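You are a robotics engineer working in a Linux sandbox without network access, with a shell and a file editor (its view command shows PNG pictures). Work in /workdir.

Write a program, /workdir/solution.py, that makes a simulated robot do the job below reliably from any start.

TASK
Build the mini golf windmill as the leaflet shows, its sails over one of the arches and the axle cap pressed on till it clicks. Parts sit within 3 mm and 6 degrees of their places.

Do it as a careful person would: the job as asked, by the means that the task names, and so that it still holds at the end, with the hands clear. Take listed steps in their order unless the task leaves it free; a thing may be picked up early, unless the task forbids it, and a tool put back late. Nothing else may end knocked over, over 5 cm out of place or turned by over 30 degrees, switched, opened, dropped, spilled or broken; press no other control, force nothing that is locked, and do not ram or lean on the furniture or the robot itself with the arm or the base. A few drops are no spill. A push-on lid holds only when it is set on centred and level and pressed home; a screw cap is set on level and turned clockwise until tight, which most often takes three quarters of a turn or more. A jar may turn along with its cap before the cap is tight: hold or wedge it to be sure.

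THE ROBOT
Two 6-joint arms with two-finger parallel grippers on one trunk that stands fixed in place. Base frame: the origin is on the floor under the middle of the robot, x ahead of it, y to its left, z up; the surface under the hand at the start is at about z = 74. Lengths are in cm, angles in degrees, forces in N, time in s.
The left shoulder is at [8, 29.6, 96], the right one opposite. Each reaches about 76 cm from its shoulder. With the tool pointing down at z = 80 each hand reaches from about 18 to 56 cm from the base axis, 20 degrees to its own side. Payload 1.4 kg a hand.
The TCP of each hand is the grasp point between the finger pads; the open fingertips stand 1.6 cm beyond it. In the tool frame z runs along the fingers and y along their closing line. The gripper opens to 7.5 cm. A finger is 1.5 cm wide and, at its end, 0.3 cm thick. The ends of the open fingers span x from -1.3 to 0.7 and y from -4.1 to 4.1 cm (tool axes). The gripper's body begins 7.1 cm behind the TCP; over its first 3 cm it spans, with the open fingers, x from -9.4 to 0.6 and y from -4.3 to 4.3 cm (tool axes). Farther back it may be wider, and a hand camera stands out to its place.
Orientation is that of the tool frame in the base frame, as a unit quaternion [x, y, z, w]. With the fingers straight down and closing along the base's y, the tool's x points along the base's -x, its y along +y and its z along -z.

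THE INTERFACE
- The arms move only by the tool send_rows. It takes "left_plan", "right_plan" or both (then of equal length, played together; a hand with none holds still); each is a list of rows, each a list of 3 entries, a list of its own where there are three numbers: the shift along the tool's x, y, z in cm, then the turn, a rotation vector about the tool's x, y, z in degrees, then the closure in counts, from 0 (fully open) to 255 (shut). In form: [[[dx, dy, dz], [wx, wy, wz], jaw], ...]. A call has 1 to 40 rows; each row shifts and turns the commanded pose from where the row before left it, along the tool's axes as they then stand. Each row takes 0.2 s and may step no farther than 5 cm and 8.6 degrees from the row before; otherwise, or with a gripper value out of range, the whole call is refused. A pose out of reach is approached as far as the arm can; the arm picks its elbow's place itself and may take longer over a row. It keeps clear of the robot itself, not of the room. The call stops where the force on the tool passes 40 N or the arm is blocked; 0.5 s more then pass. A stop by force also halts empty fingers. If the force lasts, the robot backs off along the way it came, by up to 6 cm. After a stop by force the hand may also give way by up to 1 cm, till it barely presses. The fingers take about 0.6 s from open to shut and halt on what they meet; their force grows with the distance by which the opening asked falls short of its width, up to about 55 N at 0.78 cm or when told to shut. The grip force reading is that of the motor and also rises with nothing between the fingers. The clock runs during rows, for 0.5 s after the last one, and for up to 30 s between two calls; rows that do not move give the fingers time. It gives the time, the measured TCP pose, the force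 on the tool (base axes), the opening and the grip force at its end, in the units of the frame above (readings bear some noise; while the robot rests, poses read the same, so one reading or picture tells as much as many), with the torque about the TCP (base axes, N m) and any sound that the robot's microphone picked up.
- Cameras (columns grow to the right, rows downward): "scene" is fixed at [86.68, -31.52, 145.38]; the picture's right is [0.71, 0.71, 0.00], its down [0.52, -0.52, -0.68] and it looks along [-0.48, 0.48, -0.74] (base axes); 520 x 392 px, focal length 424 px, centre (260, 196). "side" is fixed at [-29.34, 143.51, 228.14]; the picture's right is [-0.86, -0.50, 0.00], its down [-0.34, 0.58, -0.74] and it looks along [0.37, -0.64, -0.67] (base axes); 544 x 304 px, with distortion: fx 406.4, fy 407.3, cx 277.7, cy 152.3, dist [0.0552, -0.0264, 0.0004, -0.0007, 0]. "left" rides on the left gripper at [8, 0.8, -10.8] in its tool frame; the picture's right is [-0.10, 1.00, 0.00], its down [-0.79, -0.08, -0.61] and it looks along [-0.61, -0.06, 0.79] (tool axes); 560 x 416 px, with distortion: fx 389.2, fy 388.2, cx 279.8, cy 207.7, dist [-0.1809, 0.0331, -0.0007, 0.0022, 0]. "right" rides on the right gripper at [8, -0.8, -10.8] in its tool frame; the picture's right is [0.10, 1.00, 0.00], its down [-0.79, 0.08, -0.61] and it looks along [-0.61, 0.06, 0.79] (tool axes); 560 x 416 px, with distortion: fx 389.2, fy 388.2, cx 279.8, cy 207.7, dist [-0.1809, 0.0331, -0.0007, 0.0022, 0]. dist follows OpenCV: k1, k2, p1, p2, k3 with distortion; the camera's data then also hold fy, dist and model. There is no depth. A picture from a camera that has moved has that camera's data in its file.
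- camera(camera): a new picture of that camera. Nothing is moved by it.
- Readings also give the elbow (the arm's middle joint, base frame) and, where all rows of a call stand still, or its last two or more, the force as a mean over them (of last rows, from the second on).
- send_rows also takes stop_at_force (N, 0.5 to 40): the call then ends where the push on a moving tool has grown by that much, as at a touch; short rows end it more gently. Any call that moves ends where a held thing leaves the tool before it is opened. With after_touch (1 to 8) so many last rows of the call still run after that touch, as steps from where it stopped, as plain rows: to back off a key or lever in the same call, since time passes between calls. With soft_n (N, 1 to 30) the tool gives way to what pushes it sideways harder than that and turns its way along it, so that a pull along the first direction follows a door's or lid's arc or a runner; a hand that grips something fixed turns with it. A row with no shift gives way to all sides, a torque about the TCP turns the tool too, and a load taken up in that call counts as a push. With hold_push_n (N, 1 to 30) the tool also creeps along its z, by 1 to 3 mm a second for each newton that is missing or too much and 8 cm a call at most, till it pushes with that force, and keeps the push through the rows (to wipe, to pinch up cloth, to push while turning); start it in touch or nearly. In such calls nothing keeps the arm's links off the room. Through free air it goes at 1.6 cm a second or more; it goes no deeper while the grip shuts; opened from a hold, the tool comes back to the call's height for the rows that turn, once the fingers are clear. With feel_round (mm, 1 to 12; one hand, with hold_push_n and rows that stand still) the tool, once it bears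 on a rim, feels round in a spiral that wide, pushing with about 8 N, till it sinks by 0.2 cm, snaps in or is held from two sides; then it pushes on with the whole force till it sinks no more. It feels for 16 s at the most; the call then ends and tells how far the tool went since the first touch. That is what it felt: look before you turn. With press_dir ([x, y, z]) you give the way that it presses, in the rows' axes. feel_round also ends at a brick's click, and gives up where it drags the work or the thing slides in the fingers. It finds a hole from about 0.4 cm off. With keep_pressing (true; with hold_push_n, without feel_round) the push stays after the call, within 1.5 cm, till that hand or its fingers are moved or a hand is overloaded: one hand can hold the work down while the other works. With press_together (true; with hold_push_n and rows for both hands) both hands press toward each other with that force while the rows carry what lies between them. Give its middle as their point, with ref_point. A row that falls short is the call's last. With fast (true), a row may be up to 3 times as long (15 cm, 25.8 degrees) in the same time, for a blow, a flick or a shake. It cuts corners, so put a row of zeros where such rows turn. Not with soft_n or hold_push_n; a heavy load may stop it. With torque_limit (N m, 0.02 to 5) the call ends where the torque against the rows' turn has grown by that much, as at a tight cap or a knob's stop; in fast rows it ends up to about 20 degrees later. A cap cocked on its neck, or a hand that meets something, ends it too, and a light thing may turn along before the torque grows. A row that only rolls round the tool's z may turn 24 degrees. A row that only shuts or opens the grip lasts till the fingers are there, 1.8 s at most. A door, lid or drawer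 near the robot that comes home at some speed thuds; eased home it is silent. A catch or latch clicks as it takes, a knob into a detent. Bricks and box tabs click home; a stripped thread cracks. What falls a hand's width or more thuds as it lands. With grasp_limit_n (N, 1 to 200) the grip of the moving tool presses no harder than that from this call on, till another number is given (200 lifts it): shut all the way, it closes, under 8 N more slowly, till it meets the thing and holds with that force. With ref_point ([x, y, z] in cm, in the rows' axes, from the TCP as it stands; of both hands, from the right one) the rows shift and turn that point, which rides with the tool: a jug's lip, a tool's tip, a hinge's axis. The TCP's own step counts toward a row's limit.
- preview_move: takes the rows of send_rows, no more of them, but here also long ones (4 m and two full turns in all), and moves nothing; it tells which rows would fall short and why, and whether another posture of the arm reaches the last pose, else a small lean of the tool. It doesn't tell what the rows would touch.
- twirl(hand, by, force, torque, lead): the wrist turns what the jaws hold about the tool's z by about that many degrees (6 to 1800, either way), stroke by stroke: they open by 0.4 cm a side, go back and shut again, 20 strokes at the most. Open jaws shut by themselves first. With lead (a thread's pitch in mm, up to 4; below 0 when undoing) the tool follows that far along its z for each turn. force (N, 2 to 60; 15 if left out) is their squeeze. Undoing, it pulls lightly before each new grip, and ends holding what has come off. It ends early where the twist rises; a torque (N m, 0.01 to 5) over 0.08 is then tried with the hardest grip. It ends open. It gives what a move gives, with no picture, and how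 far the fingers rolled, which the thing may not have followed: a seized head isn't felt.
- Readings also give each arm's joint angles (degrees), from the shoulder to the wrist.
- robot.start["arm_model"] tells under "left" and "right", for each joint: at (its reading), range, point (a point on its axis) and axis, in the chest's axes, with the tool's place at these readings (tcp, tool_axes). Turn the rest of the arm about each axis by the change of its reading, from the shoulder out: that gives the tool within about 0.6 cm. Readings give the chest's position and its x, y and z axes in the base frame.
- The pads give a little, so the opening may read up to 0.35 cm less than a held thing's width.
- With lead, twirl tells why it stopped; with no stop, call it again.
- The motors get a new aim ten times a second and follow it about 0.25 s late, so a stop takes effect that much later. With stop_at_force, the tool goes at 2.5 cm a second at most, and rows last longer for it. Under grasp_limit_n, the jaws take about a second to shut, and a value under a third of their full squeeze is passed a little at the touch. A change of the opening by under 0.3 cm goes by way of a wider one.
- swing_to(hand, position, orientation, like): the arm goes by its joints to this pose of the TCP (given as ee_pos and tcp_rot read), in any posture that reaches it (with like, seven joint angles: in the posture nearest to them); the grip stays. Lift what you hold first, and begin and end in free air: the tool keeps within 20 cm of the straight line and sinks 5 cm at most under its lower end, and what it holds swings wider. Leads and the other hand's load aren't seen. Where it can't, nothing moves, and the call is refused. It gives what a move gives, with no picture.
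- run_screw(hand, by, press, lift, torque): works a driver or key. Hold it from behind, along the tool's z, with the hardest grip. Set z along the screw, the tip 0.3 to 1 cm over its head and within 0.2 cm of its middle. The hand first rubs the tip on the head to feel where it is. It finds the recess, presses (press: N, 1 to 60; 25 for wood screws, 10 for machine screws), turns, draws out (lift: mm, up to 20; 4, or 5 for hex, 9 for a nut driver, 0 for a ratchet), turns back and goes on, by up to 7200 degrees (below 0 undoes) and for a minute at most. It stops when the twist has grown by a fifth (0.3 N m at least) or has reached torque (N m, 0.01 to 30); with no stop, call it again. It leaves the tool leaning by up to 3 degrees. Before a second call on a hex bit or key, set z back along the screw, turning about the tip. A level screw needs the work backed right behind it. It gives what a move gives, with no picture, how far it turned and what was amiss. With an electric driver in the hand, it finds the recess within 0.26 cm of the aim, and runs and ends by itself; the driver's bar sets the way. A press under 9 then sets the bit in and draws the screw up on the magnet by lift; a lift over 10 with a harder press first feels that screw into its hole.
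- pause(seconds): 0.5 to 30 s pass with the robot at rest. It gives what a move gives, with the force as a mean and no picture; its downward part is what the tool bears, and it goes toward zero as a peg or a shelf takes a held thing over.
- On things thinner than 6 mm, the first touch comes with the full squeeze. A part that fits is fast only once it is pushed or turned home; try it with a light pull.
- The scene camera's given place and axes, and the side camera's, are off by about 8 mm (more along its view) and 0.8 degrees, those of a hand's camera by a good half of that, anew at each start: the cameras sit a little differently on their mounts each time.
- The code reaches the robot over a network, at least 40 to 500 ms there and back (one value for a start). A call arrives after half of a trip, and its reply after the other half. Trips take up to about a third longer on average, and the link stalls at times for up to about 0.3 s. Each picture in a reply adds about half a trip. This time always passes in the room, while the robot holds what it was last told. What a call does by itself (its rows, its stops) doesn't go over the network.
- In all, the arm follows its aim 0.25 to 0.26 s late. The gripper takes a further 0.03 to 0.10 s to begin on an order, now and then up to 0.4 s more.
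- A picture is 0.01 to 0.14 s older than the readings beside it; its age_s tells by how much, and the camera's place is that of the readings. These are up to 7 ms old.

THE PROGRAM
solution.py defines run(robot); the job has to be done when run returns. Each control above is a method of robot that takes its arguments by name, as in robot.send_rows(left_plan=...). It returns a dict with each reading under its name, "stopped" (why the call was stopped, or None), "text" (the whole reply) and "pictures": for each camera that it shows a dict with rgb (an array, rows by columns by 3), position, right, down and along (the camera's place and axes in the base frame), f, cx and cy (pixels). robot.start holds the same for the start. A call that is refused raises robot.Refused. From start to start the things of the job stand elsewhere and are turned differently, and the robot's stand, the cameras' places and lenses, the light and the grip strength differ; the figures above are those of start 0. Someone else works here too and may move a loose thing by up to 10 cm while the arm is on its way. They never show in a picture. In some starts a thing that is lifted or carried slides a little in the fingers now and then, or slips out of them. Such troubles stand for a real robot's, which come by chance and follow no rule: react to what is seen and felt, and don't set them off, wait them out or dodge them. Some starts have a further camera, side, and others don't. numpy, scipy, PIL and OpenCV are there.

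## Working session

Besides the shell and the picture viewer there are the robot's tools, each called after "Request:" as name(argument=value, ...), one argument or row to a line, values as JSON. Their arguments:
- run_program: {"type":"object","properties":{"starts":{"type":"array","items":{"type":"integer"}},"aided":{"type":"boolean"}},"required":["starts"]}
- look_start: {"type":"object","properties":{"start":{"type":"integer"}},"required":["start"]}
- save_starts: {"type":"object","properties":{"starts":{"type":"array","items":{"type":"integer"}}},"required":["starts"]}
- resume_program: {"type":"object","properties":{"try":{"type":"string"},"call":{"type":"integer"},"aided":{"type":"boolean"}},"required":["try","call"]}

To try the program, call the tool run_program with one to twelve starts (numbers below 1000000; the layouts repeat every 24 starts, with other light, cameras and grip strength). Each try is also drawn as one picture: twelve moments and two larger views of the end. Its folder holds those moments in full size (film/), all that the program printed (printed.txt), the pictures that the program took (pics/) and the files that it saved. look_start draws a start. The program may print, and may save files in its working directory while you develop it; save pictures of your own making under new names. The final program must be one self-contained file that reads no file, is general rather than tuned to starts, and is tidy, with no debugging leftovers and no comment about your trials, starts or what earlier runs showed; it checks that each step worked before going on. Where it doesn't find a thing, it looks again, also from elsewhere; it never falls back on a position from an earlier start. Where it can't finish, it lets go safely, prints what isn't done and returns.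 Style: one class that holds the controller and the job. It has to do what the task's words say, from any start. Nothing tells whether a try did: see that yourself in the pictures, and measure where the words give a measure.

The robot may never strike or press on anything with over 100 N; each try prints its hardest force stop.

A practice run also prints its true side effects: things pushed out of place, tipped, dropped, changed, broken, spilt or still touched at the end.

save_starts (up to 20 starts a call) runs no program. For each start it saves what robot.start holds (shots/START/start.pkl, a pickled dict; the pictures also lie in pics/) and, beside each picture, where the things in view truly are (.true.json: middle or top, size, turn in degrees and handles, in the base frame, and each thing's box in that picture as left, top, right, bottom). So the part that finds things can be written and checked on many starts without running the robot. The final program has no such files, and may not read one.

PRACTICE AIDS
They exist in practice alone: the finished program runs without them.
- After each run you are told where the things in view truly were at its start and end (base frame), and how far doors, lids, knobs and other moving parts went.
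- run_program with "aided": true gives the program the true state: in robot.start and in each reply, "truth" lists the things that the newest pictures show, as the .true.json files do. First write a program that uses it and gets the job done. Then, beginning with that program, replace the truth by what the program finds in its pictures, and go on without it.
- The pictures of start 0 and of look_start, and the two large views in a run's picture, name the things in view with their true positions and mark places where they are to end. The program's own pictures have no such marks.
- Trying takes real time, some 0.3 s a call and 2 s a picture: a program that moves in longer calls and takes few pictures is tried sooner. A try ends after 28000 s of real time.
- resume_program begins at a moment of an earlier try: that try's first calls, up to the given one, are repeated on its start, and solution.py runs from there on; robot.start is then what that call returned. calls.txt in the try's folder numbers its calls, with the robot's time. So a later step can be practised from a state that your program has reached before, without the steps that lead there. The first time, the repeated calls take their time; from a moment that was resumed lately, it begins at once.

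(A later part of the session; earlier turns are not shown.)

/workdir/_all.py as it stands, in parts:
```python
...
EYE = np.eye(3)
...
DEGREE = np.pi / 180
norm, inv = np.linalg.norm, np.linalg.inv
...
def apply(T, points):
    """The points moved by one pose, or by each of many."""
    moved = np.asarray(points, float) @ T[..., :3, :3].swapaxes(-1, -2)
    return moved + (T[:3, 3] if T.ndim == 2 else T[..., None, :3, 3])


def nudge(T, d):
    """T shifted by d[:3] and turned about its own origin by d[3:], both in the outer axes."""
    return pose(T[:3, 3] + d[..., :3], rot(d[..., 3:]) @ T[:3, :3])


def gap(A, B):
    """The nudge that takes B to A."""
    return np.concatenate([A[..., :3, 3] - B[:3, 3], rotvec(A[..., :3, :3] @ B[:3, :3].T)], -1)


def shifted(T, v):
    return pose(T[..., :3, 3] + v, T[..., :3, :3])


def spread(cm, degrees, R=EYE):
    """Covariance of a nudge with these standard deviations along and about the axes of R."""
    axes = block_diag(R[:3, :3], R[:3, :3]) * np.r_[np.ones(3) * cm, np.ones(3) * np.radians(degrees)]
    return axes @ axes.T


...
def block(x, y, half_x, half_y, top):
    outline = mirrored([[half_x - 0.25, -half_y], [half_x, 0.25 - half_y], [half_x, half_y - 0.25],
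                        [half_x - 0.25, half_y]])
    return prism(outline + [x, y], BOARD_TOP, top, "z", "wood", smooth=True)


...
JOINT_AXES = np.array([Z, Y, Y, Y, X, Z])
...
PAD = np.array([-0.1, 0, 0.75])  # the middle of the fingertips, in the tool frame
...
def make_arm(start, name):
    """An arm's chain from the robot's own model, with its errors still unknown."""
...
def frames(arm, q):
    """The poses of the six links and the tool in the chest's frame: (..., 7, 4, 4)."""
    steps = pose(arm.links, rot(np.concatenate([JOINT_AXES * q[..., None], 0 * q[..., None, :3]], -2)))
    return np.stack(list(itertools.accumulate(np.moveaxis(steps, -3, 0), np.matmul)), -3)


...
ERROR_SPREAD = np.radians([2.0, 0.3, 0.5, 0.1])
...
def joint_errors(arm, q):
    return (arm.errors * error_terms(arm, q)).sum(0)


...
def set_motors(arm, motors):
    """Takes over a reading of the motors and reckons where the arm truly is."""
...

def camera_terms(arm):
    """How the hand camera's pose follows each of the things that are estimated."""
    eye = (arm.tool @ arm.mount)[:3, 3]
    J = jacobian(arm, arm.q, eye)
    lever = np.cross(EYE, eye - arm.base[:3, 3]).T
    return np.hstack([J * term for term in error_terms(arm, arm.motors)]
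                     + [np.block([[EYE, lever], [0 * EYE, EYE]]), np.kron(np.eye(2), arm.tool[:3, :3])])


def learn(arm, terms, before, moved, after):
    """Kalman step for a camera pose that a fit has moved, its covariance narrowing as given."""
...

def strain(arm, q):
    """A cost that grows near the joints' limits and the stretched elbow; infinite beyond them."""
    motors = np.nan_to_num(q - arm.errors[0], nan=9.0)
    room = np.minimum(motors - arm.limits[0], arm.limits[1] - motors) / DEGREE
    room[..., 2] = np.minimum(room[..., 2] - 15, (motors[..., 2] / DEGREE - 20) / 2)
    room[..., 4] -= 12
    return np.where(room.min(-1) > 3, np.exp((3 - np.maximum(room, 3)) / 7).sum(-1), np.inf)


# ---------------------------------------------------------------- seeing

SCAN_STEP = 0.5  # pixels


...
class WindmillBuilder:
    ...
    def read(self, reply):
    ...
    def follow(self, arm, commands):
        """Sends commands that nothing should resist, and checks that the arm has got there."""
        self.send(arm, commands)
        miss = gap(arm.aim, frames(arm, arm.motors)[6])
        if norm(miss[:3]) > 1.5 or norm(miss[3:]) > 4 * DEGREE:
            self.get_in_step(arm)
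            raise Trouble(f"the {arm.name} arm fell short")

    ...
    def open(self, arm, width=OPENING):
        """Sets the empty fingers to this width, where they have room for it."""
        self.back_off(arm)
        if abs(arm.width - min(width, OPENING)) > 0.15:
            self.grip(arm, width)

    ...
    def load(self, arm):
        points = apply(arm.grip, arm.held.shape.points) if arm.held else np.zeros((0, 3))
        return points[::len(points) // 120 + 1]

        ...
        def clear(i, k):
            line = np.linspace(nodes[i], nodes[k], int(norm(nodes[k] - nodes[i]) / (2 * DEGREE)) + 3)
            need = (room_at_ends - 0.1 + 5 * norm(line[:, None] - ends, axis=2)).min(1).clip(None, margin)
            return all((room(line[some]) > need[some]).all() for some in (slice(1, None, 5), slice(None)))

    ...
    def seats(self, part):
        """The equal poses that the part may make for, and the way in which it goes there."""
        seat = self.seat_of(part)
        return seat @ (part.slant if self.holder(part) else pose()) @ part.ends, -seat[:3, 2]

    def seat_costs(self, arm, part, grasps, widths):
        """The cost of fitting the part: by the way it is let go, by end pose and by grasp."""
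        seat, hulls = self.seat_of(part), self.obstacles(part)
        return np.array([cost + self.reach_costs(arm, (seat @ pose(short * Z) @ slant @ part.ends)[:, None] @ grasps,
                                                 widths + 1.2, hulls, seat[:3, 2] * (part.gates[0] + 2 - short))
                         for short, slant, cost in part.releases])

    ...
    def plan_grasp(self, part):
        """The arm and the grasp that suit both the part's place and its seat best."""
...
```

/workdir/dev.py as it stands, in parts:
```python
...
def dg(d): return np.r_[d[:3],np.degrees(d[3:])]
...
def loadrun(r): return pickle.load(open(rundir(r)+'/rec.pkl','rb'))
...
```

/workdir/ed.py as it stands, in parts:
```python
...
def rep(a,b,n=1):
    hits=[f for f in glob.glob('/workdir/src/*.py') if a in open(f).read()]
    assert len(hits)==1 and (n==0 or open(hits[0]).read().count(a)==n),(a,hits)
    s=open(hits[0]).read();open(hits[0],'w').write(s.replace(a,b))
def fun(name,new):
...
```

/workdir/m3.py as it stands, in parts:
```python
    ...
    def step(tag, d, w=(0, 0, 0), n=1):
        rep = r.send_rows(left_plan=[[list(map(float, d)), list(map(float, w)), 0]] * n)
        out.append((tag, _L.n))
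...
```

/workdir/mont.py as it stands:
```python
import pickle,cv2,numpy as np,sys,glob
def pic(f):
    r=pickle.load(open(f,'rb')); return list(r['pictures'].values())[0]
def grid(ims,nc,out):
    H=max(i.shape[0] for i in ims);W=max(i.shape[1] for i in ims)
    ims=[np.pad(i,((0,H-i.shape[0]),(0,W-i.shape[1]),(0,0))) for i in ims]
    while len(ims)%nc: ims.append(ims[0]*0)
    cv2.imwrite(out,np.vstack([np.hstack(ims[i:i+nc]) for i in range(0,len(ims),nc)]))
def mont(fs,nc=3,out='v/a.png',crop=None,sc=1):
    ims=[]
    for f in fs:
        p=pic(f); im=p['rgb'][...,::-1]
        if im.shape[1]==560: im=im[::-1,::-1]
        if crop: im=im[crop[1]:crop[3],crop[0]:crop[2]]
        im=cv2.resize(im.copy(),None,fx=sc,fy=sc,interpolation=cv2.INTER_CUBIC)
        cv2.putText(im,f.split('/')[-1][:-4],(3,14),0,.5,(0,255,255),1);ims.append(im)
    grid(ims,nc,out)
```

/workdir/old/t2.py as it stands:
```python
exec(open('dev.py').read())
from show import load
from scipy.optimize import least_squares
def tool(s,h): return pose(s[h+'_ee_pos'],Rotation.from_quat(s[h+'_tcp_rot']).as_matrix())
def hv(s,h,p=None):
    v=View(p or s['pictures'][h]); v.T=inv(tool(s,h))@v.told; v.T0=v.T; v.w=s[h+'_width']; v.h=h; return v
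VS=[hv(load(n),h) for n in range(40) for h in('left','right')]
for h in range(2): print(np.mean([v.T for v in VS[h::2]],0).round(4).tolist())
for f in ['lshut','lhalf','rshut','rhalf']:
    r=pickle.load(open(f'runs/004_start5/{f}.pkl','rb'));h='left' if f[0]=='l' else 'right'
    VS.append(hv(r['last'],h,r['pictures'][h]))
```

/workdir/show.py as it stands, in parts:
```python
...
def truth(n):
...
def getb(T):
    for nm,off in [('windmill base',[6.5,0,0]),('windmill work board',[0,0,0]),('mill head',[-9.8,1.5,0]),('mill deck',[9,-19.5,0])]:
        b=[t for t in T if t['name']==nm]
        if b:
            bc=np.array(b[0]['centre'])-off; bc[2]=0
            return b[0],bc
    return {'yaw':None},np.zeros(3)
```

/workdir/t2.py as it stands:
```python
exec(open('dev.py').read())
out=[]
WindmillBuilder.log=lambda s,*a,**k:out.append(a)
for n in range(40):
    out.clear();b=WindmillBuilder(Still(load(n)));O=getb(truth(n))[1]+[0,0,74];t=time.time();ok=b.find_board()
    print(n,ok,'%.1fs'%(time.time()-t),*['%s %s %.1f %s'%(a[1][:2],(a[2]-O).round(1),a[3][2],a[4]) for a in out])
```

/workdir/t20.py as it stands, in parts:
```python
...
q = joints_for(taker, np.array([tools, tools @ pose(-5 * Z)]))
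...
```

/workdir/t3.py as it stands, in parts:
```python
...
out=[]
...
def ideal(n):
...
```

```bash
cd /workdir; cat src/d_kit.py; cat t30.py; cat m5.py; cat dbg.py; cat dev.py
```

```text
# ---------------------------------------------------------------- the kit

TABLE = 74.0  # in the robot's base frame
BOARD_HALF, BOARD_TOP = np.array([15.0, 27.0]), 0.6
BASE_ON_BOARD = np.array([6.5, 0.0, 2.4])  # the middle of the base's top
WALL_HEIGHT, WALL_Y, ARCH_X = 7.5, 3.8, 3.2
AXLE_Z, AXLE_ROOT, AXLE_TIP = 2.0, -2.5, -7.1  # in the head's frame


def block(x, y, half_x, half_y, top):
    outline = mirrored([[half_x - 0.25, -half_y], [half_x, 0.25 - half_y], [half_x, half_y - 0.25],
                        [half_x - 0.25, half_y]])
    return prism(outline + [x, y], BOARD_TOP, top, "z", "wood", smooth=True)


def ring(radius, bore, low, high, colour, inside="hole"):
    marks = [(circle(0, 0, bore, 16 if bore < 1 else 28), inside, end) for end in (-1, 1)]
    return prism(circle(0, 0, radius), low, high, "z", colour, marks=marks, smooth=True)


def base_plate(x, y, top):
    marks = [(rect(x, y + side * WALL_Y, 1.6, 0.33), "hole", 1) for side in (-1, 1)]
    marks.append((rect(x, y, 6.99, 0.15), "any", 1))
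    return prism(rect(x, y, 7, 9.5), top - 1.8, top, "z", "green", "wood", marks)


def make_shapes():
    board = [prism(rect(0, 0, *BOARD_HALF), 0, BOARD_TOP, "z", "board"), block(8, 20, 5.5, 6, 2.2),
             block(-7.5, 20, 5.5, 6.2, 2.6), block(-7.5, 1.5, 2.8, 2.8, 3.1)]
    deck_marks = [(rect(0, y, 1.25, 0.37), "any", end) for y in (-WALL_Y, WALL_Y) for end in (-1, 1)]
    plain = mirrored([[1.35, -1.1], [1.55, -0.9], [1.55, 0], [4.8, 0], [4.8, 7.5], [3.75, 7.5],
                      [3.55, 7.3], [3.55, 3.75], [2.85, 3.75], [2.85, 7.3], [2.65, 7.5], [1.2, 7.5],
                      [1.2, 8.5], [1.0, 8.7]])
    bow = [[2.5 * np.sin(a), 3.2 + 2.5 * np.cos(a)] for a in np.radians([0.1, 30, 60, 90])]
    arch = mirrored(bow + [[2.5, 0], [3.25, 0], [3.45, 0.2], [3.45, 3.78], [4.15, 3.78],
                           [4.15, 0.2], [4.35, 0], [5.4, 0], [5.4, 7.48]])
    blade = np.array([[0.8, -0.73], [8.25, -0.73], [8.25, 2.42], [3.4, 2.04], [0.8, 0.62]])
    blades = [prism(blade @ turn(Z, a)[:2, :2].T, 0, 0.6, "z", "white", "flute")
              for a in (0, 90, 180, 270)]
    gable = [[-2.48, 0], [2.48, 0], [2.48, 3.55], [0, 5.6], [-2.48, 3.55]]
    card = (-0.3, 0.3)
    return {
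        "stand": make_shape([prism(rect(0, 0, 16.5, 43), 80, 86, "z", "finger")], 1.5,
                            [box((-16.5, 16.5), (-43, 43), (80, 86)), box((-4, 4), (-4, 4), (0, 156))]),
        "board": make_shape(board, 0.5),
        "board with base": make_shape(board + [base_plate(*BASE_ON_BOARD)], 0.5),
        "base": make_shape([base_plate(0, 0, 0)], 0.5),
        "plain wall": make_shape([prism(plain, *card, "y", "card", "flute")], 0.4,
                                 [box((-4.8, 4.8), card, (0, 7.5)), box((-1.2, 1.2), card, (7, 8.7)),
                                  box((-1.55, 1.55), card, (-1.1, 1))]),
        "arched wall": make_shape([prism(arch, *card, "x", "red", "flute")], 0.4,
                                  [box(card, (-5.4, 5.4), (5, 7.5)), box(card, (2.5, 5.4), (0, 7)),
                                   box(card, (-5.4, -2.5), (0, 7))]),
        "deck": make_shape([prism(rect(0, 0, 5, 6), 0, 0.6, "z", "card", "flute", deck_marks),
                            prism(circle(0, 0, 1.89), 0.6, 2.4, "z", "cork", smooth=True, rims=(-1,)),
                            prism(circle(0, 0, 1.65), 2.75, 2.8, "z", "cork", smooth=True, rims=(1,))]),
        "tube": make_shape([ring(2.25, 1.93, -4.5, 4.5, "grey", "any")]),
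        "head": make_shape([prism(gable, AXLE_ROOT, 2.5, "x", "red"),
                            prism(circle(0, AXLE_Z, 0.4, 12), AXLE_TIP + 0.1, AXLE_ROOT, "x", "wood",
                                  smooth=True),
                            prism(circle(0, 0, 1.89), -1.6, 0, "z", "cork", smooth=True, rims=()),
                            prism(circle(0, 0, 1.65), -2, -1.95, "z", "cork", smooth=True, rims=(-1,))],
                           0.3),
        "spacer": make_shape([ring(1.2, 0.43, -0.8, 0.8, "cork")], 0.25),
        "sails": make_shape(blades + [ring(1.4, 0.44, 0.6, 1.8, "blue"),
                                      prism(circle(0, 0, 1.1), 0, 0.6, "z", "white", smooth=True,
                                            rims=())]),
        "cap": make_shape([prism(circle(0, 0, 1.4), 0, 1.3, "z", "yellow", smooth=True)], 0.25),
    }


SHAPES = make_shapes()


exec(open('dev.py').read())
from scipy.optimize import minimize
from scipy.linalg import cho_factor,cho_solve,cholesky,solve_triangular
D=pickle.load(open('armdata.pkl','rb'));P=[];HH={}
for d,arm,L in D:
    O=getb(truth(int(d.split('start')[1])%24))[1]+[0,0,74];gb=gap(arm.base,shifted(arm.chest,-O))
    a0=make_arm(loadrun(d[5:])[0][0][2],arm.name);qr=a0.motors if sys.argv[1]=='start' else np.radians([float(sys.argv[1])*arm.side,10,90,80,0,0]);JR=jacobian(a0,qr,tool_at(a0,qr)[:3,3]);JR[3:]=0
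    H={};r=[];N=[];Q=np.array([l[1] for l in L])
    def add(k,v): H.setdefault(k,[]).append(v)
    for c,m,T,cov in L:
        arm.errors[3]=0;arm.motors=m;set_motors(arm,m);t=camera_terms(arm);C=arm.tool@arm.mount
        r.append(gap(T,C)+t[:,:18]@arm.errors[:3].ravel()+t[:,24:30]@gb+t[:,33:]@gap(arm.mount,arm.told_mount)[3:]);N.append(cov)
        J=t[:,:6]*DEGREE;e=error_terms(arm,m)
        add('off',J-JR*DEGREE);add('sagA',(J*e[1])[:,:3]);add('sagW',(J*e[1])[:,3:]);add('play',J*e[2]);add('restA',J[:,:3]);add('restW',J[:,3:])
        add('baseP',t[:,24:26]);add('baseZ',t[:,26:27]);add('baseR',t[:,27:29]*DEGREE);add('mountP',t[:,30:33]);add('mountR',t[:,33:]*DEGREE)
        add('sin1',np.hstack([J*np.sin(m),J*np.cos(m)]));add('sin2',np.hstack([J*np.sin(2*m),J*np.cos(2*m)]))
        F=arm.base@frames(arm,m);add('link',np.hstack([np.r_[F[i,:3,:3],0*EYE] for i in range(5)]))
        add('twist',np.hstack([np.r_[np.cross(F[i,:3,:3].T,C[:3,3]-F[i+1,:3,3]).T,F[i,:3,:3]] for i in range(5)])*DEGREE)
        add('restP',np.eye(6)[:,:3])
    K={k:np.vstack(v)@np.vstack(v).T for k,v in H.items()};cor=np.kron(np.exp(-norm(Q[:,None]-Q,axis=2)/(25*DEGREE)),np.ones((6,6)))
    for k in('restA','restW','restP'):K[k]=K[k]*cor
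    K['nP']=np.diag(np.tile([1,1,1,0,0,0.],len(L)));K['nR']=np.diag(np.tile([0,0,0,1,1,1.],len(L)))*DEGREE**2
    HH[d[5:]+arm.name[0]]=({k:np.vstack(v) for k,v in H.items()},dg(gb),arm.errors[0]/DEGREE)
    P.append((np.concatenate(r),K,block_diag(*N),d[5:]+arm.name[0],[l[0] for l in L]))
s0=dict(off=2,sagA=.3,sagW=.3,play=.5,restA=.1,restW=.1,baseP=1,baseZ=.5,baseR=.8,mountP=.15,mountR=.3,sin1=.01,sin2=.01,link=.003,twist=.01,restP=.003,nP=.025,nR=.09);keys=list(s0)
def nll(x):
    f=0;g=np.zeros(len(x))
    for r,K,N,*_ in P:
        C=N+sum(np.exp(2*a)*K[k] for a,k in zip(x,keys));Ci=inv(C);al=Ci@r;f+=.5*(r@al+np.linalg.slogdet(C)[1]);W=Ci-np.outer(al,al)
        g+=[np.exp(2*a)*(W*K[k]).sum() for a,k in zip(x,keys)]
    return f,g
def worst(x):
    o=[]
    for r,K,N,d,cs in P:
        Lc=cholesky(N+sum(np.exp(2*a)*K[k] for a,k in zip(x,keys)),lower=True);z=solve_triangular(Lc,r,lower=True).reshape(-1,6)
        o+=[(round(z[i]@z[i]),d,c,round(norm((Lc[6*i:6*i+6,6*i:6*i+6]@z[i])[:3]),2)) for i,c in enumerate(cs) if i>3]
    print(*['%d %s %d %.2f;'%t for t in sorted(o)[::-1][:5]],'rms',np.sqrt(np.mean([t[3]**2 for t in o])))

s0.update({'off': 1.468, 'sagA': .03, 'sagW': .23, 'play': .151, 'restA': .074, 'restW': .005, 'baseP': .698, 'baseZ': .319, 'baseR': .625, 'mountP': .044, 'mountR': .318, 'sin1': .062, 'sin2': .044, 'link': .034, 'twist': .063, 'restP': .031, 'nP': .004, 'nR': .06})
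o=minimize(nll,np.log(list(s0.values())),jac=True,method='L-BFGS-B',options=dict(maxiter=30));print(o.fun,{k:float(np.exp(a).round(3)) for k,a in zip(keys,o.x) if k[:3] in('off','bas')})
def main(b):
    if RESUME: WindmillBuilder.survey = lambda self: None
    if STOP: b.parts = b.parts[:STOP]
    b.build()
    print("t", b.reply["t"], "cpu %.0f" % (_tm.process_time() - _L.t0))
STOP = 0

import pickle as _pk, time as _tm, os as _os, traceback as _tb
np.set_printoptions(precision=2, suppress=True, linewidth=200)
def dg(d): return np.r_[d[:3], np.degrees(d[3:])]
_L = Record(f=None, t0=_tm.process_time(), n=0, rec=[], truth={}, echo=0, views=[], O=None)
def _log(self, *a, lvl=1, view=None):
    s = " ".join(str(x) for x in a)
    if view is not None:
        _L.views.append((view.call, view.name, view.T, view.cov, np.array(view.screens, np.float32), {b.name: b.T for b in self.known()}, self.casts.get(view.name, 0)))
        s += " #%d" % view.call
    if _L.f: _L.f.write("%d %4d %5.0f %s\n" % (lvl, _L.n, _tm.process_time() - _L.t0, s)); _L.f.flush()
    if lvl <= _L.echo: print(s)
WindmillBuilder.log = _log
_picture = WindmillBuilder.picture
def _pic(self, name):
    v = _picture(self, name); v.call = _L.n; return v
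WindmillBuilder.picture = _pic
class _Proxy:
    def __init__(s, r):
        s.r = r; s.start = r.start; s.Refused = r.Refused; _L.rec.append(("start", {}, r.start)); s.note(r.start)
    def note(s, rep):
        for t in rep.get("truth", []):
            _L.truth.setdefault(t["name"], []).append((_L.n, t))
            if t["name"] == "windmill base" and _L.O is None: _L.O = np.array(t["centre"]) - [6.5, 0, 1.5]
    def __getattr__(s, k):
        def f(**kw):
            _L.n += 1
            try: rep = getattr(s.r, k)(**kw)
            except s.Refused as e:
                _L.rec.append((k, kw, str(e))); raise
            _L.rec.append((k, kw, rep)); s.note(rep)
            for line in rep.get("text", "").split("\n"):
                if k == "send_rows" and not line.startswith(("t:", "left_", "right_", "chest", "left joints", "right joints")): _log(None, "SOUND", line[:300], lvl=0)
            return rep
        return f
def _save(self, tag):
    st = {k: v for k, v in vars(self).items() if k not in ("robot", "views", "reply", "parts", "bodies", "board", "base", "fixed", "stand")}
    fx = {k: Record(T=v.T, cov=v.cov) for k, v in self.fixed.items()}
    _pk.dump((st, fx, {p.name: (p.T, p.cov, p.done, p.lost, getattr(p, 'origin', None)) for p in self.bodies.values()}, _L.O), open("state_%s.pkl" % tag.replace(" ", "_"), "wb"))
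    self.log("STATE", tag, "call", _L.n, "t", self.reply["t"])
def _restore(self, path):
    st, fx, ps, _L.O = _pk.load(open(path, "rb"))
    vars(self).update(st); self.fixed = fx
    self.bodies = {body.name: body for body in make_kit()}
    self.stand, self.board, self.base, *self.parts = self.bodies.values()
    for p in self.bodies.values(): p.T, p.cov, p.done, p.lost, p.origin = ps[p.name]
    for a in self.arms.values():
        if a.held: a.held = self.bodies[a.held.name]
WindmillBuilder.save = _save
def _tru(self, part):
    nm = {"base": "windmill base", "plain wall": "plain mill wall", "arched wall": "arched mill wall", "deck": "mill deck", "tube": "tower tube", "head": "mill head", "spacer": "cork spacer", "sails": "sail cross", "cap": "yellow axle cap"}[part.kind]
    L = [t for n, t in _L.truth.get(nm, []) if n == _L.truth[nm][-1][0]]
    if not L or part.T is None or _L.O is None: return ""
    P = part.shape.points; c = apply(part.T, (P.min(0) + P.max(0)) / 2)
    t = min(L, key=lambda t: norm(t["centre"] - _L.O - c))
    return "est-true %s true %s tilt %s yaw %s" % (c - (t["centre"] - _L.O), t["centre"] - _L.O, t["tilt"], t["yaw"])
WindmillBuilder.tru = _tru
def run(robot):
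    _L.f = open("log.txt", "w"); _L.n = 0; _L.rec = []; _L.views = []; _L.truth = {}; _L.O = None; _L.t0 = _tm.process_time()
    try:
        if RESUME:
            b = WindmillBuilder.__new__(WindmillBuilder); b.robot = _Proxy(robot); b.reply = robot.start; _restore(b, RESUME)
        else: b = WindmillBuilder(_Proxy(robot))
        main(b)
    except Exception:
        s = _tb.format_exc(); print(s[-1200:]); _L.f.write(s)
    finally:
        _pk.dump((_L.rec, _L.views), open("rec.pkl", "wb")); _L.f.close()
RESUME = None
import pickle,glob,time,sys,os
_s=''.join(open(f).read() for f in sorted(glob.glob('/workdir/src/*.py')));open('/workdir/_all.py','w').write(_s);exec(compile(_s,'/workdir/_all.py','exec'))
from mont import grid,pic
from show import load,truth,getb
np.set_printoptions(precision=2,suppress=True,linewidth=170)
def rgb_of(v): return np.clip(v.level**2-20,0,255)
def draw(v,bodies,sc=2,crop=None,others=(),gain=1.,pad=12):
    im=cv2.resize(np.clip(rgb_of(v)[...,::-1]*gain,0,255).astype(np.uint8),None,fx=sc,fy=sc,interpolation=cv2.INTER_CUBIC)
    e=find_edges(v,list(bodies),others,3); a,s=match(e.offset,e.strength,np.zeros(len(e.points)),1.5)
    for p,k in zip(e.pixels,s):
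        cv2.circle(im,tuple((((p+.5)*sc-.5)*16).astype(int)),14 if sc>1.2 else 8,(0,255,0) if k>.15 else (255,0,255),-1,cv2.LINE_AA,4)
    if isinstance(crop,str):
        if len(e.pixels): lo=np.maximum(e.pixels.min(0)-pad,0);hi=e.pixels.max(0)+pad; crop=[*lo,*hi]
        else: crop=None
    if crop is not None: c=np.maximum(np.array(crop)*sc,0).astype(int); im=im[c[1]:c[3],c[0]:c[2]]
    return im[::-1,::-1].copy() if v.size[0]==560 else im
def around(v,p,r):
    c=project(v,np.array(p,float));k=r*v.focal[0]/norm(p-v.T[:3,3]);return [*(c-k),*(c+k)],k
def zoom(v,bodies,p,r,size=400,**kw):
    cr,k=around(v,np.array(p,float),r);im=draw(v,bodies,min(size/2/k,8),cr,**kw)
    return im if im.size else np.zeros((10,10,3),np.uint8)
def rectify(v,o,u,w,ur,wr,res=40):
    a=np.arange(ur[0],ur[1],1/res);b=np.arange(wr[1],wr[0],-1/res)
    P=np.array(o,float)+a[None,:,None]*u+b[:,None,None]*w
    im=np.clip(sample(rgb_of(v),project(v,P))*1.4,0,255).astype(np.uint8)[...,::-1].copy()
    for i in range(int(np.ceil(ur[0])),int(ur[1])+1):
        for j in range(int(np.ceil(wr[0])),int(wr[1])+1):
            cv2.circle(im,(round((i-ur[0])*res),round((wr[1]-j)*res)),3 if i==0 and j==0 else 1,(255,255,0),-1)
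    return im
def dg(d): return np.r_[d[:3],np.degrees(d[3:])]
exec(open('/workdir/dbg.py').read())
class Still:
    Refused=ValueError
    def __init__(s,st): s.start=st
    def camera(s,camera): return s.start
class Replay:
    Refused=ValueError
    def __init__(s,rec): s.rec=rec;s.start=rec[0][2];s.i=0
    def __getattr__(s,k):
        def f(**kw):
            s.i+=1;_L.n=s.i;r=s.rec[s.i];assert r[0]==k,(s.i,r[0],k)
            if isinstance(r[2],str): raise s.Refused(r[2])
            return r[2]
        return f
def rundir(r): return sorted(glob.glob('/workdir/runs/%s'%r))[-1]
def loadrun(r): return pickle.load(open(rundir(r)+'/rec.pkl','rb'))
KIND={p.name:p.kind for p in make_kit()};KIND['board']='board'
def getview(R,call):
    c,name,T,cov,scr,B,cast=[v for v in R[1] if v[0]==call][-1]
    v=make_view(name,R[0][call][2]['pictures'][name],cast);v.T,v.cov,v.screens,v.call=T,cov,list(scr.astype(float)),call
    return v,[make_body(k,KIND[k],T) for k,T in B.items()]
def state(path):
    b=WindmillBuilder.__new__(WindmillBuilder);_restore(b,glob.glob('/workdir/runs/'+path)[0]);return b
```

```bash
cd /workdir; cp -r src old/src_0755; cat ed.py; cat t25.py | head -30; grep -n "errors\|error_terms\|motors_for\|ERROR_SPREAD\|jacobian(" src/*.py; cat t3.py
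```

```text
import glob
def rep(a,b,n=1):
    hits=[f for f in glob.glob('/workdir/src/*.py') if a in open(f).read()]
    assert len(hits)==1 and (n==0 or open(hits[0]).read().count(a)==n),(a,hits)
    s=open(hits[0]).read();open(hits[0],'w').write(s.replace(a,b))
def fun(name,new):
    import re
    for f in glob.glob('/workdir/src/*.py'):
        s=open(f).read();m=re.search(r'^( *)(@staticmethod\n *)?def %s\('%name,s,re.M)
        if m:
            ind=m.group(1);e=re.search(r'\n\n+(?=%s[^ \n])'%(' {0,%d}'%len(ind)),s[m.end():]);end=m.end()+e.start()+1 if e else len(s.rstrip('\n'))+1
            if not new: end=m.end()+e.end() if e else len(s)
            open(f,'w').write(s[:m.start()]+new.lstrip('\n')+s[end:]);return
    raise KeyError(name)
exec(open('dev.py').read())
from scipy.optimize import minimize
from scipy.linalg import cho_factor,cho_solve,cholesky,solve_triangular
D=pickle.load(open('armdata.pkl','rb'));P=[]
for d,arm,L in D:
    H={};r=[];N=[];Q=np.array([l[1] for l in L])
    def add(k,v): H.setdefault(k,[]).append(v)
    for c,m,T,cov in L:
        arm.errors[3]=0;arm.motors=m;set_motors(arm,m);t=camera_terms(arm);C=arm.tool@arm.mount
        r.append(gap(T,C)+t[:,:18]@arm.errors[:3].ravel());N.append(cov)
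        J=t[:,:6]*DEGREE;e=error_terms(arm,m)
        add('off',J);add('sagA',(J*e[1])[:,:3]);add('sagW',(J*e[1])[:,3:]);add('play',J*e[2]);add('restA',J[:,:3]);add('restW',J[:,3:])
        add('baseP',t[:,24:27]);add('baseR',t[:,27:30]*DEGREE);add('mountP',t[:,30:33]);add('mountR',t[:,33:]*DEGREE)
        add('sin1',np.hstack([J*np.sin(m),J*np.cos(m)]));add('sin2',np.hstack([J*np.sin(2*m),J*np.cos(2*m)]))
        F=arm.base@frames(arm,m);add('link',np.hstack([np.r_[F[i,:3,:3],0*EYE] for i in range(5)]))
        add('twist',np.hstack([np.r_[np.cross(F[i,:3,:3].T,C[:3,3]-F[i+1,:3,3]).T,F[i,:3,:3]] for i in range(5)])*DEGREE)
        add('restP',np.eye(6)[:,:3])
    K={k:np.vstack(v)@np.vstack(v).T for k,v in H.items()};cor=np.kron(np.exp(-norm(Q[:,None]-Q,axis=2)/(25*DEGREE)),np.ones((6,6)))
    for k in('restA','restW','restP'):K[k]=K[k]*cor
    K['nP']=np.diag(np.tile([1,1,1,0,0,0.],len(L)));K['nR']=np.diag(np.tile([0,0,0,1,1,1.],len(L)))*DEGREE**2
    P.append((np.concatenate(r),K,block_diag(*N),d[5:]+arm.name[0],[l[0] for l in L]))
s0=dict(off=2,sagA=.3,sagW=.3,play=.5,restA=.1,restW=.1,baseP=1,baseR=.8,mountP=.15,mountR=.3,sin1=.01,sin2=.01,link=.003,twist=.01,restP=.003,nP=.025,nR=.09);keys=list(s0)
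def nll(x):
    f=0;g=np.zeros(len(x))
    for r,K,N,*_ in P:
        C=N+sum(np.exp(2*a)*K[k] for a,k in zip(x,keys));Ci=inv(C);al=Ci@r;f+=.5*(r@al+np.linalg.slogdet(C)[1]);W=Ci-np.outer(al,al)
        g+=[np.exp(2*a)*(W*K[k]).sum() for a,k in zip(x,keys)]
    return f,g
def worst(x):
    o=[]
src/e_arm.py:34:    """An arm's chain from the robot's own model, with its errors still unknown."""
src/e_arm.py:52:    arm.errors, arm.base, arm.mount = np.zeros((4, 6)), arm.chest, arm.told_mount
src/e_arm.py:53:    arm.cov = block_diag(np.diag(np.repeat(ERROR_SPREAD, 6) ** 2), spread([1.8, 1.8, 0.5], [0.7, 0.9, 1]),
src/e_arm.py:96:def jacobian(arm, q, point):
src/e_arm.py:105:ERROR_SPREAD = np.radians([2.0, 0.3, 0.5, 0.1])
src/e_arm.py:108:def error_terms(arm, q):
src/e_arm.py:119:def joint_errors(arm, q):
src/e_arm.py:120:    return (arm.errors * error_terms(arm, q)).sum(0)
src/e_arm.py:123:def motors_for(arm, q):
src/e_arm.py:124:    return q - joint_errors(arm, q - joint_errors(arm, q))
src/e_arm.py:131:    arm.cov = arm.cov * np.outer(fade, fade) + np.diag(1 - fade ** 2) * ERROR_SPREAD[3] ** 2
src/e_arm.py:132:    arm.errors[3] *= keep
src/e_arm.py:133:    arm.motors, arm.q = motors, motors + joint_errors(arm, motors)
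src/e_arm.py:142:    J = jacobian(arm, arm.q, eye)
src/e_arm.py:144:    return np.hstack([J * term for term in error_terms(arm, arm.motors)]
src/e_arm.py:153:    arm.errors = arm.errors + step[:24].reshape(4, 6)
src/e_arm.py:219:    motors = np.nan_to_num(q - arm.errors[0], nan=9.0)
src/h_class.py:83:        self.follow(arm, np.array([motors_for(arm, q) for q in path]) + lag)
src/h_class.py:93:            J = jacobian(arm, arm.q, apply(arm.tool, point))
src/h_class.py:192:        return np.array([motors_for(arm, q) for q in path])
src/i_job.py:301:        return jacobian(arm, arm.q, apply(arm.tool, PAD))[:3].T @ force / 100 / STIFFNESS
exec(open('dev.py').read())
out=[]
WindmillBuilder.log=lambda s,*a,**k:out.append(a)
def ideal(n):
    b=WindmillBuilder(Still(load(n)));T=truth(n);O=getb(T)[1]+[0,0,74]
    for a in b.arms.values(): a.base=shifted(a.base,-O);set_motors(a,a.motors)
    b.stand.T=pose(-O)
    for t in T:
        for nm,k,dz,dy in[('mill deck','deck',1.4,90),('sail cross','sails',.9,45),('tower tube','tube',0,0),('cork spacer','spacer',0,0),('yellow axle cap','cap',.62,0)]:
            if t['name']==nm: b.bodies[k].T=pose(t['centre']-O-Z*dz,turn(Z,t['yaw']+dy)@turn(Y,90*(t['tilt']>80)))
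    for p in b.bodies.values(): p.lost=p.T is None
    return b
if __name__=='__main__':
  for n in (map(int,sys.argv[1:]) if sys.argv[1:] else range(24)):
    b=ideal(n);t=time.time();row=[]
    for p in b.parts:
        out.clear()
        if p.T is None: row.append('   none   ')
        else:
            try:
                a,g,w=b.plan_grasp(p);c=min(float(o[3].split()[0]) for o in out);row.append('%s%3.0f %4.1f '%(a.name[0],np.degrees(np.arccos(-g[2,2]*(1 if len(p.twins)<40 or g[2,2]<0 else -1))),c))
            except Trouble: row.append(' FAIL     ')
        p.T=b.seats(p)[0][0]
    print('%2d'%n,getb(truth(n))[1][:2].round(),'%.0fs'%(time.time()-t),*row)
  print([len(p.grasps) for p in b.parts])
```

```bash
cd /workdir; cat > e4.py <<'EOF'
from ed import *
fun('jacobian','''
def joint_effects(links, point):
    """The nudge of a pose at this point for a turn of each joint: (..., 6, 6)."""
    axes = np.einsum("...nij,nj->...ni", links[..., :6, :3, :3], JOINT_AXES)
    levers = point[..., None, :] - links[..., :6, :3, 3]
    return np.concatenate([np.cross(axes, levers), axes], -1).swapaxes(-1, -2)


def jacobian(arm, point):
    """The joints' effects, in the world, on this point of the tool as it now stands."""
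    return joint_effects(arm.base @ frames(arm, arm.q), apply(arm.tool, point))
''')
rep('''ERROR_SPREAD = np.radians([2.0, 0.3, 0.5, 0.1])
''','''ERROR_SPREAD = np.radians([[0.6, 0.7, 0.8, 2.2, 1.8, 2.6], [0.06, 0.06, 0.06, 0.3, 0.3, 0.3],
                           [0.1, 0.1, 0.1, 0.25, 0.25, 0.25], [0.1] * 6]).ravel()
ZEROED = np.radians([0, 10, 90, 80, 0, 0])  # here the offsets turn the tool but do not shift it
LINK_WEIGHTS = np.array([0, 13.7, 9.8, 4.4, 3.9, 6.9])  # N
''')
fun('error_terms','''
def weight_torques(links):
    """The torque of the arm's own weight on each joint, in N m."""
    P, hand = np.moveaxis(links[..., :3, 3], -2, 0), links[..., 5, :3, 2]
    centres = [P[0], (P[1] + P[2]) / 2, (P[2] + P[3]) / 2, 0.3 * P[3] + 0.7 * P[4],
               P[5] + 3.5 * hand, P[5] + 7.6 * hand]
    borne = np.triu(np.tile(LINK_WEIGHTS, (6, 1)))
    levers = borne @ np.stack(centres, -2) - borne.sum(1)[:, None] * links[..., :6, :3, 3]
    return np.einsum("...nij,nj,...ni->...n", links[..., :6, :3, :3], JOINT_AXES, np.cross(levers, -Z)) / 100


def error_terms(arm, motors):
    """How the true joint angles follow each of the joint errors: (..., 6, 24)."""
    links, metres = frames(arm, motors), np.repeat([[0.01], [1]], 3, axis=0)
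    J, at_zero = (metres * joint_effects(chain, chain[..., 6, :3, 3]) for chain in (links, frames(arm, ZEROED)))
    undone = (J.swapaxes(-1, -2) @ inv(J @ J.swapaxes(-1, -2) + 1e-4 * np.eye(6)))[..., :3] @ at_zero[:3]
    torques = weight_torques(links)[..., None] * np.eye(6)
    return np.concatenate([np.eye(6) - undone, torques, np.tanh(torques / 0.1), np.eye(6) + 0 * torques], -1)
''')
fun('joint_errors','')
fun('motors_for','''
def motors_for(arm, q):
    """The motors' angles that give these true ones, and by how much they miss them."""
    motors = q
    for _ in range(6):
        miss = motors + error_terms(arm, motors) @ arm.errors - q
        motors = motors - miss
    return motors, norm(miss, axis=-1)
''')
rep('''    arm.cov = arm.cov * np.outer(fade, fade) + np.diag(1 - fade ** 2) * ERROR_SPREAD[3] ** 2
    arm.errors[3] *= keep
    arm.motors, arm.q = motors, motors + joint_errors(arm, motors)
''','''    arm.cov = arm.cov * np.outer(fade, fade) + np.diag(1 - fade ** 2) * ERROR_SPREAD[-1] ** 2
    arm.errors = arm.errors * fade[:24]
    arm.motors, arm.q = motors, motors + error_terms(arm, motors) @ arm.errors
''')
fun('camera_terms','''
def camera_terms(arm):
    """How the hand camera's pose follows each of the things that are estimated."""
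    lever = np.cross(EYE, (arm.tool @ arm.mount - arm.base)[:3, 3]).T
    return np.hstack([jacobian(arm, arm.mount[:3, 3]) @ error_terms(arm, arm.motors),
                      np.block([[EYE, lever], [0 * EYE, EYE]]), np.kron(np.eye(2), arm.tool[:3, :3])])
''')
rep('arm.errors + step[:24].reshape(4, 6)','arm.errors + step[:24]')
rep('''np.zeros((4, 6)), arm.chest, arm.told_mount
    arm.cov = block_diag(np.diag(np.repeat(ERROR_SPREAD, 6) ** 2), spread''','''np.zeros(24), arm.chest, arm.told_mount
    arm.cov = block_diag(np.diag(ERROR_SPREAD ** 2), spread''')
rep('J = jacobian(arm, arm.q, apply(arm.tool, point))','J = jacobian(arm, point)')
rep('jacobian(arm, arm.q, apply(arm.tool, PAD))','jacobian(arm, PAD)')
rep('self.follow(arm, np.array([motors_for(arm, q) for q in path]) + lag)','self.follow(arm, motors_for(arm, path)[0] + lag)')
rep('return np.array([motors_for(arm, q) for q in path])','return motors_for(arm, np.array(path))[0]')
fun('strain','''
def strain(arm, q):
    """A cost that grows near the joints' limits and the stretched elbow; infinite beyond them."""
    cost, some = np.full(q.shape[:-1], np.inf), (abs(q - q.clip(*arm.limits)) < 5 * DEGREE).all(-1)
    if some.any():
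        motors, miss = motors_for(arm, q[some])
        room = np.minimum(motors - arm.limits[0], arm.limits[1] - motors) / DEGREE
        room[:, 2] = np.minimum(room[:, 2] - 15, (np.minimum(motors, q[some])[:, 2] / DEGREE - 20) / 2)
        room[:, 4] -= 12
        free = (room.min(1) > 3) & (miss < 0.2 * DEGREE)
        cost[some] = np.where(free, np.exp((3 - room.clip(3)) / 7).sum(1), np.inf)
    return cost
''')
EOF
python3 e4.py; cat > t31.py <<'EOF'
# sequential Kalman test of the arm model on recorded camera fits
exec(open('dev.py').read())
D=pickle.load(open('armdata.pkl','rb'));o=[];first=[]
for d,old,L in D:
    st=loadrun(d[5:])[0][0][2];arm=make_arm(st,old.name)
    O=getb(truth(int(d.split('start')[1])%24))[1]+[0,0,74];arm.base=shifted(arm.chest,-O)
    for i,(c,m,T,cov) in enumerate(L):
        set_motors(arm,m);t=camera_terms(arm);C=arm.tool@arm.mount;P=t@arm.cov@t.T+spread(.025,.09);g=gap(T,C)
        K=P@inv(P+cov);learn(arm,t,P,K@g,P-K@P)
        (o if i>3 else first).append((g@inv(P+cov)@g,norm(g[:3]),norm(g[3:])/DEGREE,d[5:]+arm.name[0],c,m[2]/DEGREE))
    print(d[5:],arm.name[0],dg(gap(arm.base,shifted(arm.chest,-O))),arm.errors[:6]/DEGREE,'c',-(joint_effects(frames(arm,ZEROED),frames(arm,ZEROED)[6,:3,3])@arm.errors[:6])[:3])
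for x in (first,o):
    print(len(x),'chi',np.mean([t[0] for t in x]),'rms',np.sqrt(np.mean([t[1]**2 for t in x])),np.sqrt(np.mean([t[2]**2 for t in x])))
    print(*['%.0f %.2f %.2f %s %d el %.0f;'%t for t in sorted(x)[::-1][:6]])
_, shoulder, upper, fore, hand = (link[2] + 1j * link[0] for link in arm.links[:5]);print(abs(upper),abs(fore),np.angle(fore/upper)/DEGREE,arm.limits/DEGREE)
EOF
python3 t31.py; time python3 t3.py 0 4 7 12
```

```text
026_start73 l [-0.09  0.3  -0.39 -0.12 -1.   -0.29] [-0.01  0.15  0.25  0.88 -1.01  2.07] c [ 0.46 -0.44  0.09]
026_start73 r [-0.2  -0.12 -0.45 -0.21 -0.82  0.41] [-0.09 -0.18  0.62  2.34  0.87  3.77] c [ 1.24  0.01 -0.03]
026_start76 l [-0.07 -0.01 -0.35 -0.23 -1.05  0.04] [ 0.02  0.14  0.03 -0.04 -0.23  0.11] c [-0.01 -0.08  0.07]
026_start76 r [-0.06 -0.11 -0.13 -0.08 -0.28  0.08] [-0.1  -0.18 -0.07 -1.56 -0.23  1.83] c [-0.67 -0.16  0.01]
026_start79 l [ 0.05 -0.02 -0.38 -0.13 -1.04  0.1 ] [ 0.02 -0.06  0.28  0.41  0.6  -0.54] c [0.29 0.21 0.04]
026_start79 r [-0.17 -0.2  -0.34 -0.08 -0.93  0.29] [ 0.07 -0.26  0.71 -0.75  1.25  1.39] c [-0.02  0.22  0.2 ]
026_start83 l [ 0.17 -0.08 -0.63 -0.04 -1.13  0.13] [ 0.27  0.34  0.53  0.63  1.22 -0.65] c [0.45 0.28 0.29]
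026_start83 r [ 0.28  0.27 -0.57 -0.31 -0.99 -0.28] [-0.21  0.19  0.29 -0.68 -2.07 -2.86] c [-0.18 -0.28  0.24]
026_start84 l [ 0.07  0.07 -0.53 -0.13 -1.18  0.08] [-0.42  0.27  0.25 -2.21 -2.43  0.21] c [-0.85 -0.52  0.38]
026_start84 r [ 0.27  0.24 -0.46 -0.28 -1.   -0.31] [-0.07  0.41 -0.01  1.25 -1.39  4.46] c [ 0.49 -0.71  0.08]
026_start88 l [-0.15  0.38 -0.06 -0.32 -0.66 -0.4 ] [-0.27 -0.3   0.66 -2.64 -2.45 -3.54] c [-0.83 -0.31  0.31]
026_start88 r [ 0.15  0.11 -0.23 -0.14 -0.63 -0.13] [0.37 0.06 0.29 0.72 1.06 3.1 ] c [ 0.41 -0.1   0.07]
028_start72 l [ 0.2  -0.01 -0.23 -0.18 -0.92 -0.04] [ 0.2  -0.19  0.81 -4.68 -0.83  2.57] c [-1.64 -0.53  0.57]
028_start72 r [-0.08 -0.24 -0.18  0.03 -0.47  0.19] [ 0.05  0.39  0.12 -2.64  1.49  0.14] c [-1.08  0.4   0.42]
028_start74 l [ 0.13 -0.21 -0.41  0.02 -0.73  0.21] [ 0.35 -0.5   0.67 -2.41  1.6   4.05] c [-0.72 -0.02  0.2 ]
028_start74 r [-0.09  0.   -0.06 -0.16 -0.3   0.13] [-0.01 -0.73  0.41 -0.38  0.53  3.13] c [ 0.05 -0.08 -0.15]
028_start75 l [ 0.11 -0.   -0.36 -0.14 -1.01  0.07] [-0.03 -0.12  0.62  1.52  0.18  3.28] c [ 0.89 -0.18  0.05]
028_start75 r [ 0.03 -0.08 -0.44 -0.06 -0.92  0.1 ] [ 0.27  0.3   0.68  0.22  1.98 -0.96] c [0.34 0.52 0.36]
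028_start87 l [-0.09 -0.05 -0.66  0.15 -0.95 -0.3 ] [ 0.2  -0.3   0.66  5.64  0.31 -3.05] c [ 2.64  0.23 -0.33]
028_start87 r [-0.11 -0.24 -0.37 -0.2  -0.67  0.28] [ 0.21 -0.37  0.69  1.63  1.4   0.85] c [ 0.98  0.24 -0.04]
80 chi 3.9786098903334675 rms 0.5746383640837376 1.8928820139386573
16 0.44 0.46 026_start79l 19 el 89; 11 0.52 0.46 028_start74l 27 el 117; 11 0.50 0.59 026_start76l 23 el 106; 11 0.32 0.53 028_start72l 27 el 111; 9 0.49 0.38 026_start79l 23 el 91; 9 0.39 0.26 028_start87l 27 el 110;
338 chi 3.4738598678168753 rms 0.17380951029648592 0.3246941772215394
16 0.61 1.43 028_start87l 75 el 94; 14 0.45 0.72 026_start79r 287 el 75; 14 0.25 0.80 028_start72l 175 el 85; 14 0.32 0.74 028_start87l 750 el 126; 12 0.33 0.42 026_start83l 434 el 58; 11 0.21 0.47 026_start73r 680 el 135;
26.405056098606064 25.218963096228485 -13.742554878071344 [[-148.  -88.    2.  -88.  -88. -118.]
 [ 173.  118.  175.   88.   88.  118.]]
 0 [49.  9.] 11s l 40  0.2  l 30  0.1  l 33  2.8  l 36  1.0  l 50  0.8  l 40  0.3  l 42  0.3  l 10  0.3  r 10  0.1  r 10  0.1 
 4 [49.  4.] 11s l 40  0.3  l 30  0.2  l 33  3.0  l 42  0.8  r 40  0.3  l 40  0.2  l 48  0.3  r 10  0.2  r 10  0.1  l  0  0.3 
 7 [49. -6.] 10s l 40  1.4  l 40  0.3  r 63  2.7  r 42  0.8  r 40  0.2  r 40  0.2  r 45  0.3  r 10  0.4  r 10  0.1  r 10  0.1 
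12 [34.  9.] 12s l 20  0.1  l 10  0.0  l 18  0.4  l 15  0.7  r 30  0.2  r 40  0.2  l 12  0.6  l 20  1.5  r 20  0.2  l 30  0.6 
[288, 288, 672, 672, 284, 44, 240, 14, 20, 10]
real	0m46.012s
user	1m26.500s
sys	0m2.999s
```

```bash
cd /workdir; cat > t32.py <<'EOF'
import os;os.environ['OMP_NUM_THREADS']=os.environ['OPENBLAS_NUM_THREADS']='1'
src=open('t3.py').read().split("if __name__")[0];exec(src)
for n in map(int,sys.argv[2:]):
  for off in eval(sys.argv[1]):
    b=ideal(n);t=time.time();row=[]
    for a in b.arms.values(): a.errors[3]=off*DEGREE;a.errors[2]=.4*DEGREE;a.base=nudge(a.base,np.array([0,0,-.4,0,-.9*DEGREE,0]));set_motors(a,a.motors)
    for p in b.parts:
        out.clear()
        if p.T is None or (n!=12 and p.name not in('first plain wall','second plain wall','first arched wall','deck')): row.append('')
        else:
            try:
                a,g,w=b.plan_grasp(p);c=min(float(o[3].split()[0]) for o in out);row.append('%s%3.0f %4.1f '%(a.name[0],np.degrees(np.arccos(-g[2,2]*(1 if len(p.twins)<40 or g[2,2]<0 else -1))),c))
                if p.name=='first arched wall': row.append(str(b.seat_costs(a,p,g[None],w).min((1,2)))+str(apply(g,PAD)))
            except Trouble: row.append(' FAIL     ')
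        p.T=b.seats(p)[0][0]
    print('%2d'%n,off,getb(truth(n))[1][:2].round(),'%.0fs'%(time.time()-t),*row)
EOF
python3 t32.py '[-7,-5,-3,0,3,6]' 0 4 > /tmp/a & python3 t32.py '[-7,-5,-3,0,3,6]' 7 12 >/tmp/b; wait; cat /tmp/a /tmp/b
```

```text
 0 -7 [49.  9.] 2s l 40  0.3  l 40  0.2  l  0  9.0  [inf inf inf inf inf][-0.  -4.5  3. ]  r 50  1.0      
 0 -5 [49.  9.] 3s l 40  0.2  l 30  0.2  l 63  6.1  [ inf  inf  inf  inf 2.89][-0.  -4.9  6.7]  r 50  1.0      
 0 -3 [49.  9.] 3s l 40  0.2  l 30  0.2  l 30  3.4  [ inf  inf  inf  inf 3.26][0.  0.  6.4]  l 50  0.8      
 0 0 [49.  9.] 3s l 40  0.2  l 30  0.1  l 33  2.8  [ inf  inf  inf 2.28 2.68][0.  2.2 6.9]  l 50  0.8      
 0 3 [49.  9.] 3s l 40  0.2  l 30  0.1  l 33  2.7  [ inf  inf  inf 2.23 2.67][-0.  -2.2  6.9]  l 50  0.8      
 0 6 [49.  9.] 3s l 40  0.2  l 30  0.1  l 39  2.8  [ inf  inf  inf 2.12 2.64][-0.  -2.2  6.9]  l 50  0.8      
 4 -7 [49.  4.] 2s l 40  0.4  l 40  0.3  l  9  8.8  [inf inf inf inf inf][-0.  -2.2  6.9]  r 50  0.7      
 4 -5 [49.  4.] 3s l 40  0.3  l 30  0.3  r 72  4.7  [ inf  inf  inf  inf 3.04][0.  2.2 6.9]  r 40  0.5      
 4 -3 [49.  4.] 3s l 40  0.3  l 30  0.2  l 33  3.7  [ inf  inf  inf  inf 3.17][0.  2.2 6.9]  r 40  0.4      
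 4 0 [49.  4.] 4s l 40  0.3  l 30  0.2  l 33  3.1  [ inf  inf  inf 2.57 2.89][0.  2.2 6.9]  r 40  0.3      
 4 3 [49.  4.] 4s l 40  0.3  l 30  0.2  l 33  3.0  [ inf  inf  inf 2.53 2.89][0.  2.2 6.9]  r 40  0.3      
 4 6 [49.  4.] 3s l 40  0.3  l 30  0.2  l 39  3.1  [ inf  inf  inf 2.34 2.84][0.  2.2 6.9]  r 40  0.3      
 7 -7 [49. -6.] 2s  FAIL      l 40  0.6  r 45  9.3  [inf inf inf inf inf][0.  0.  6.4]  r 40  0.3      
 7 -5 [49. -6.] 3s l 40  5.7  l 40  0.5  r 63  3.8  [ inf  inf  inf  inf 2.84][0.  2.2 6.9]  r 40  0.3      
 7 -3 [49. -6.] 3s l 40  5.7  l 40  0.4  r 63  3.1  [ inf  inf  inf 2.21 2.71][0.  2.2 6.9]  r 40  0.2      
 7 0 [49. -6.] 3s l 40  1.4  l 40  0.4  r 63  2.7  [ inf  inf 1.77 2.05 2.64][0.  2.2 6.9]  r 40  0.2      
 7 3 [49. -6.] 3s l 40  1.4  l 40  0.4  r 63  2.7  [ inf  inf 1.77 2.04 2.63][0.  2.2 6.9]  r 40  0.2      
 7 6 [49. -6.] 3s l 40  1.4  l 40  0.4  r 66  2.7  [ inf  inf 1.81 2.12 2.72][0.  2.2 6.9]  r 40  0.2      
12 -7 [34.  9.] 10s l 20  0.1  l 20  0.1  l 21  0.5  [0.34 0.98 1.24 1.67 2.34][0.  0.  6.4] l 18  0.5  r 30  0.2  r 40  0.2  l 15  1.2  l 20  1.4  r 20  0.2  l 20  0.7 
12 -5 [34.  9.] 10s l 20  0.1  l 20  0.1  l 18  0.4  [0.29 0.93 1.22 1.67 2.34][0.  0.  6.4] l 18  0.5  r 30  0.2  r 40  0.2  l 15  0.9  l 20  1.4  r 20  0.2  l 20  0.6 
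12 -3 [34.  9.] 11s l 20  0.1  l 10  0.1  l 18  0.4  [0.23 0.88 1.19 1.65 2.33][0.  0.  6.4] l 15  0.6  r 30  0.2  r 40  0.2  l 15  0.8  l 20  1.4  r 20  0.2  l 20  0.6 
12 0 [34.  9.] 10s l 20  0.1  l 10  0.0  l 18  0.4  [0.19 0.83 1.17 1.64 2.33][0.  0.  6.4] l 15  0.7  r 30  0.2  r 40  0.2  l 12  0.6  l 20  1.5  r 20  0.2  l 30  0.6 
12 3 [34.  9.] 10s l 10  0.1  l 10  0.0  l 18  0.4  [0.17 0.81 1.16 1.64 2.32][0.  0.  6.4] l 15  0.9  r 30  0.2  r 40  0.2  l 12  0.4  l 20  1.5  r 30  0.2  l 30  0.5 
12 6 [34.  9.] 10s l 10  0.1  l 10  0.0  l 18  0.4  [0.16 0.8  1.15 1.63 2.32][0.  0.  6.4] l 15  1.0  r 30  0.2  r 40  0.2  l 12  0.4  l 20  1.6  r 30  0.2  l 30  0.5 
```

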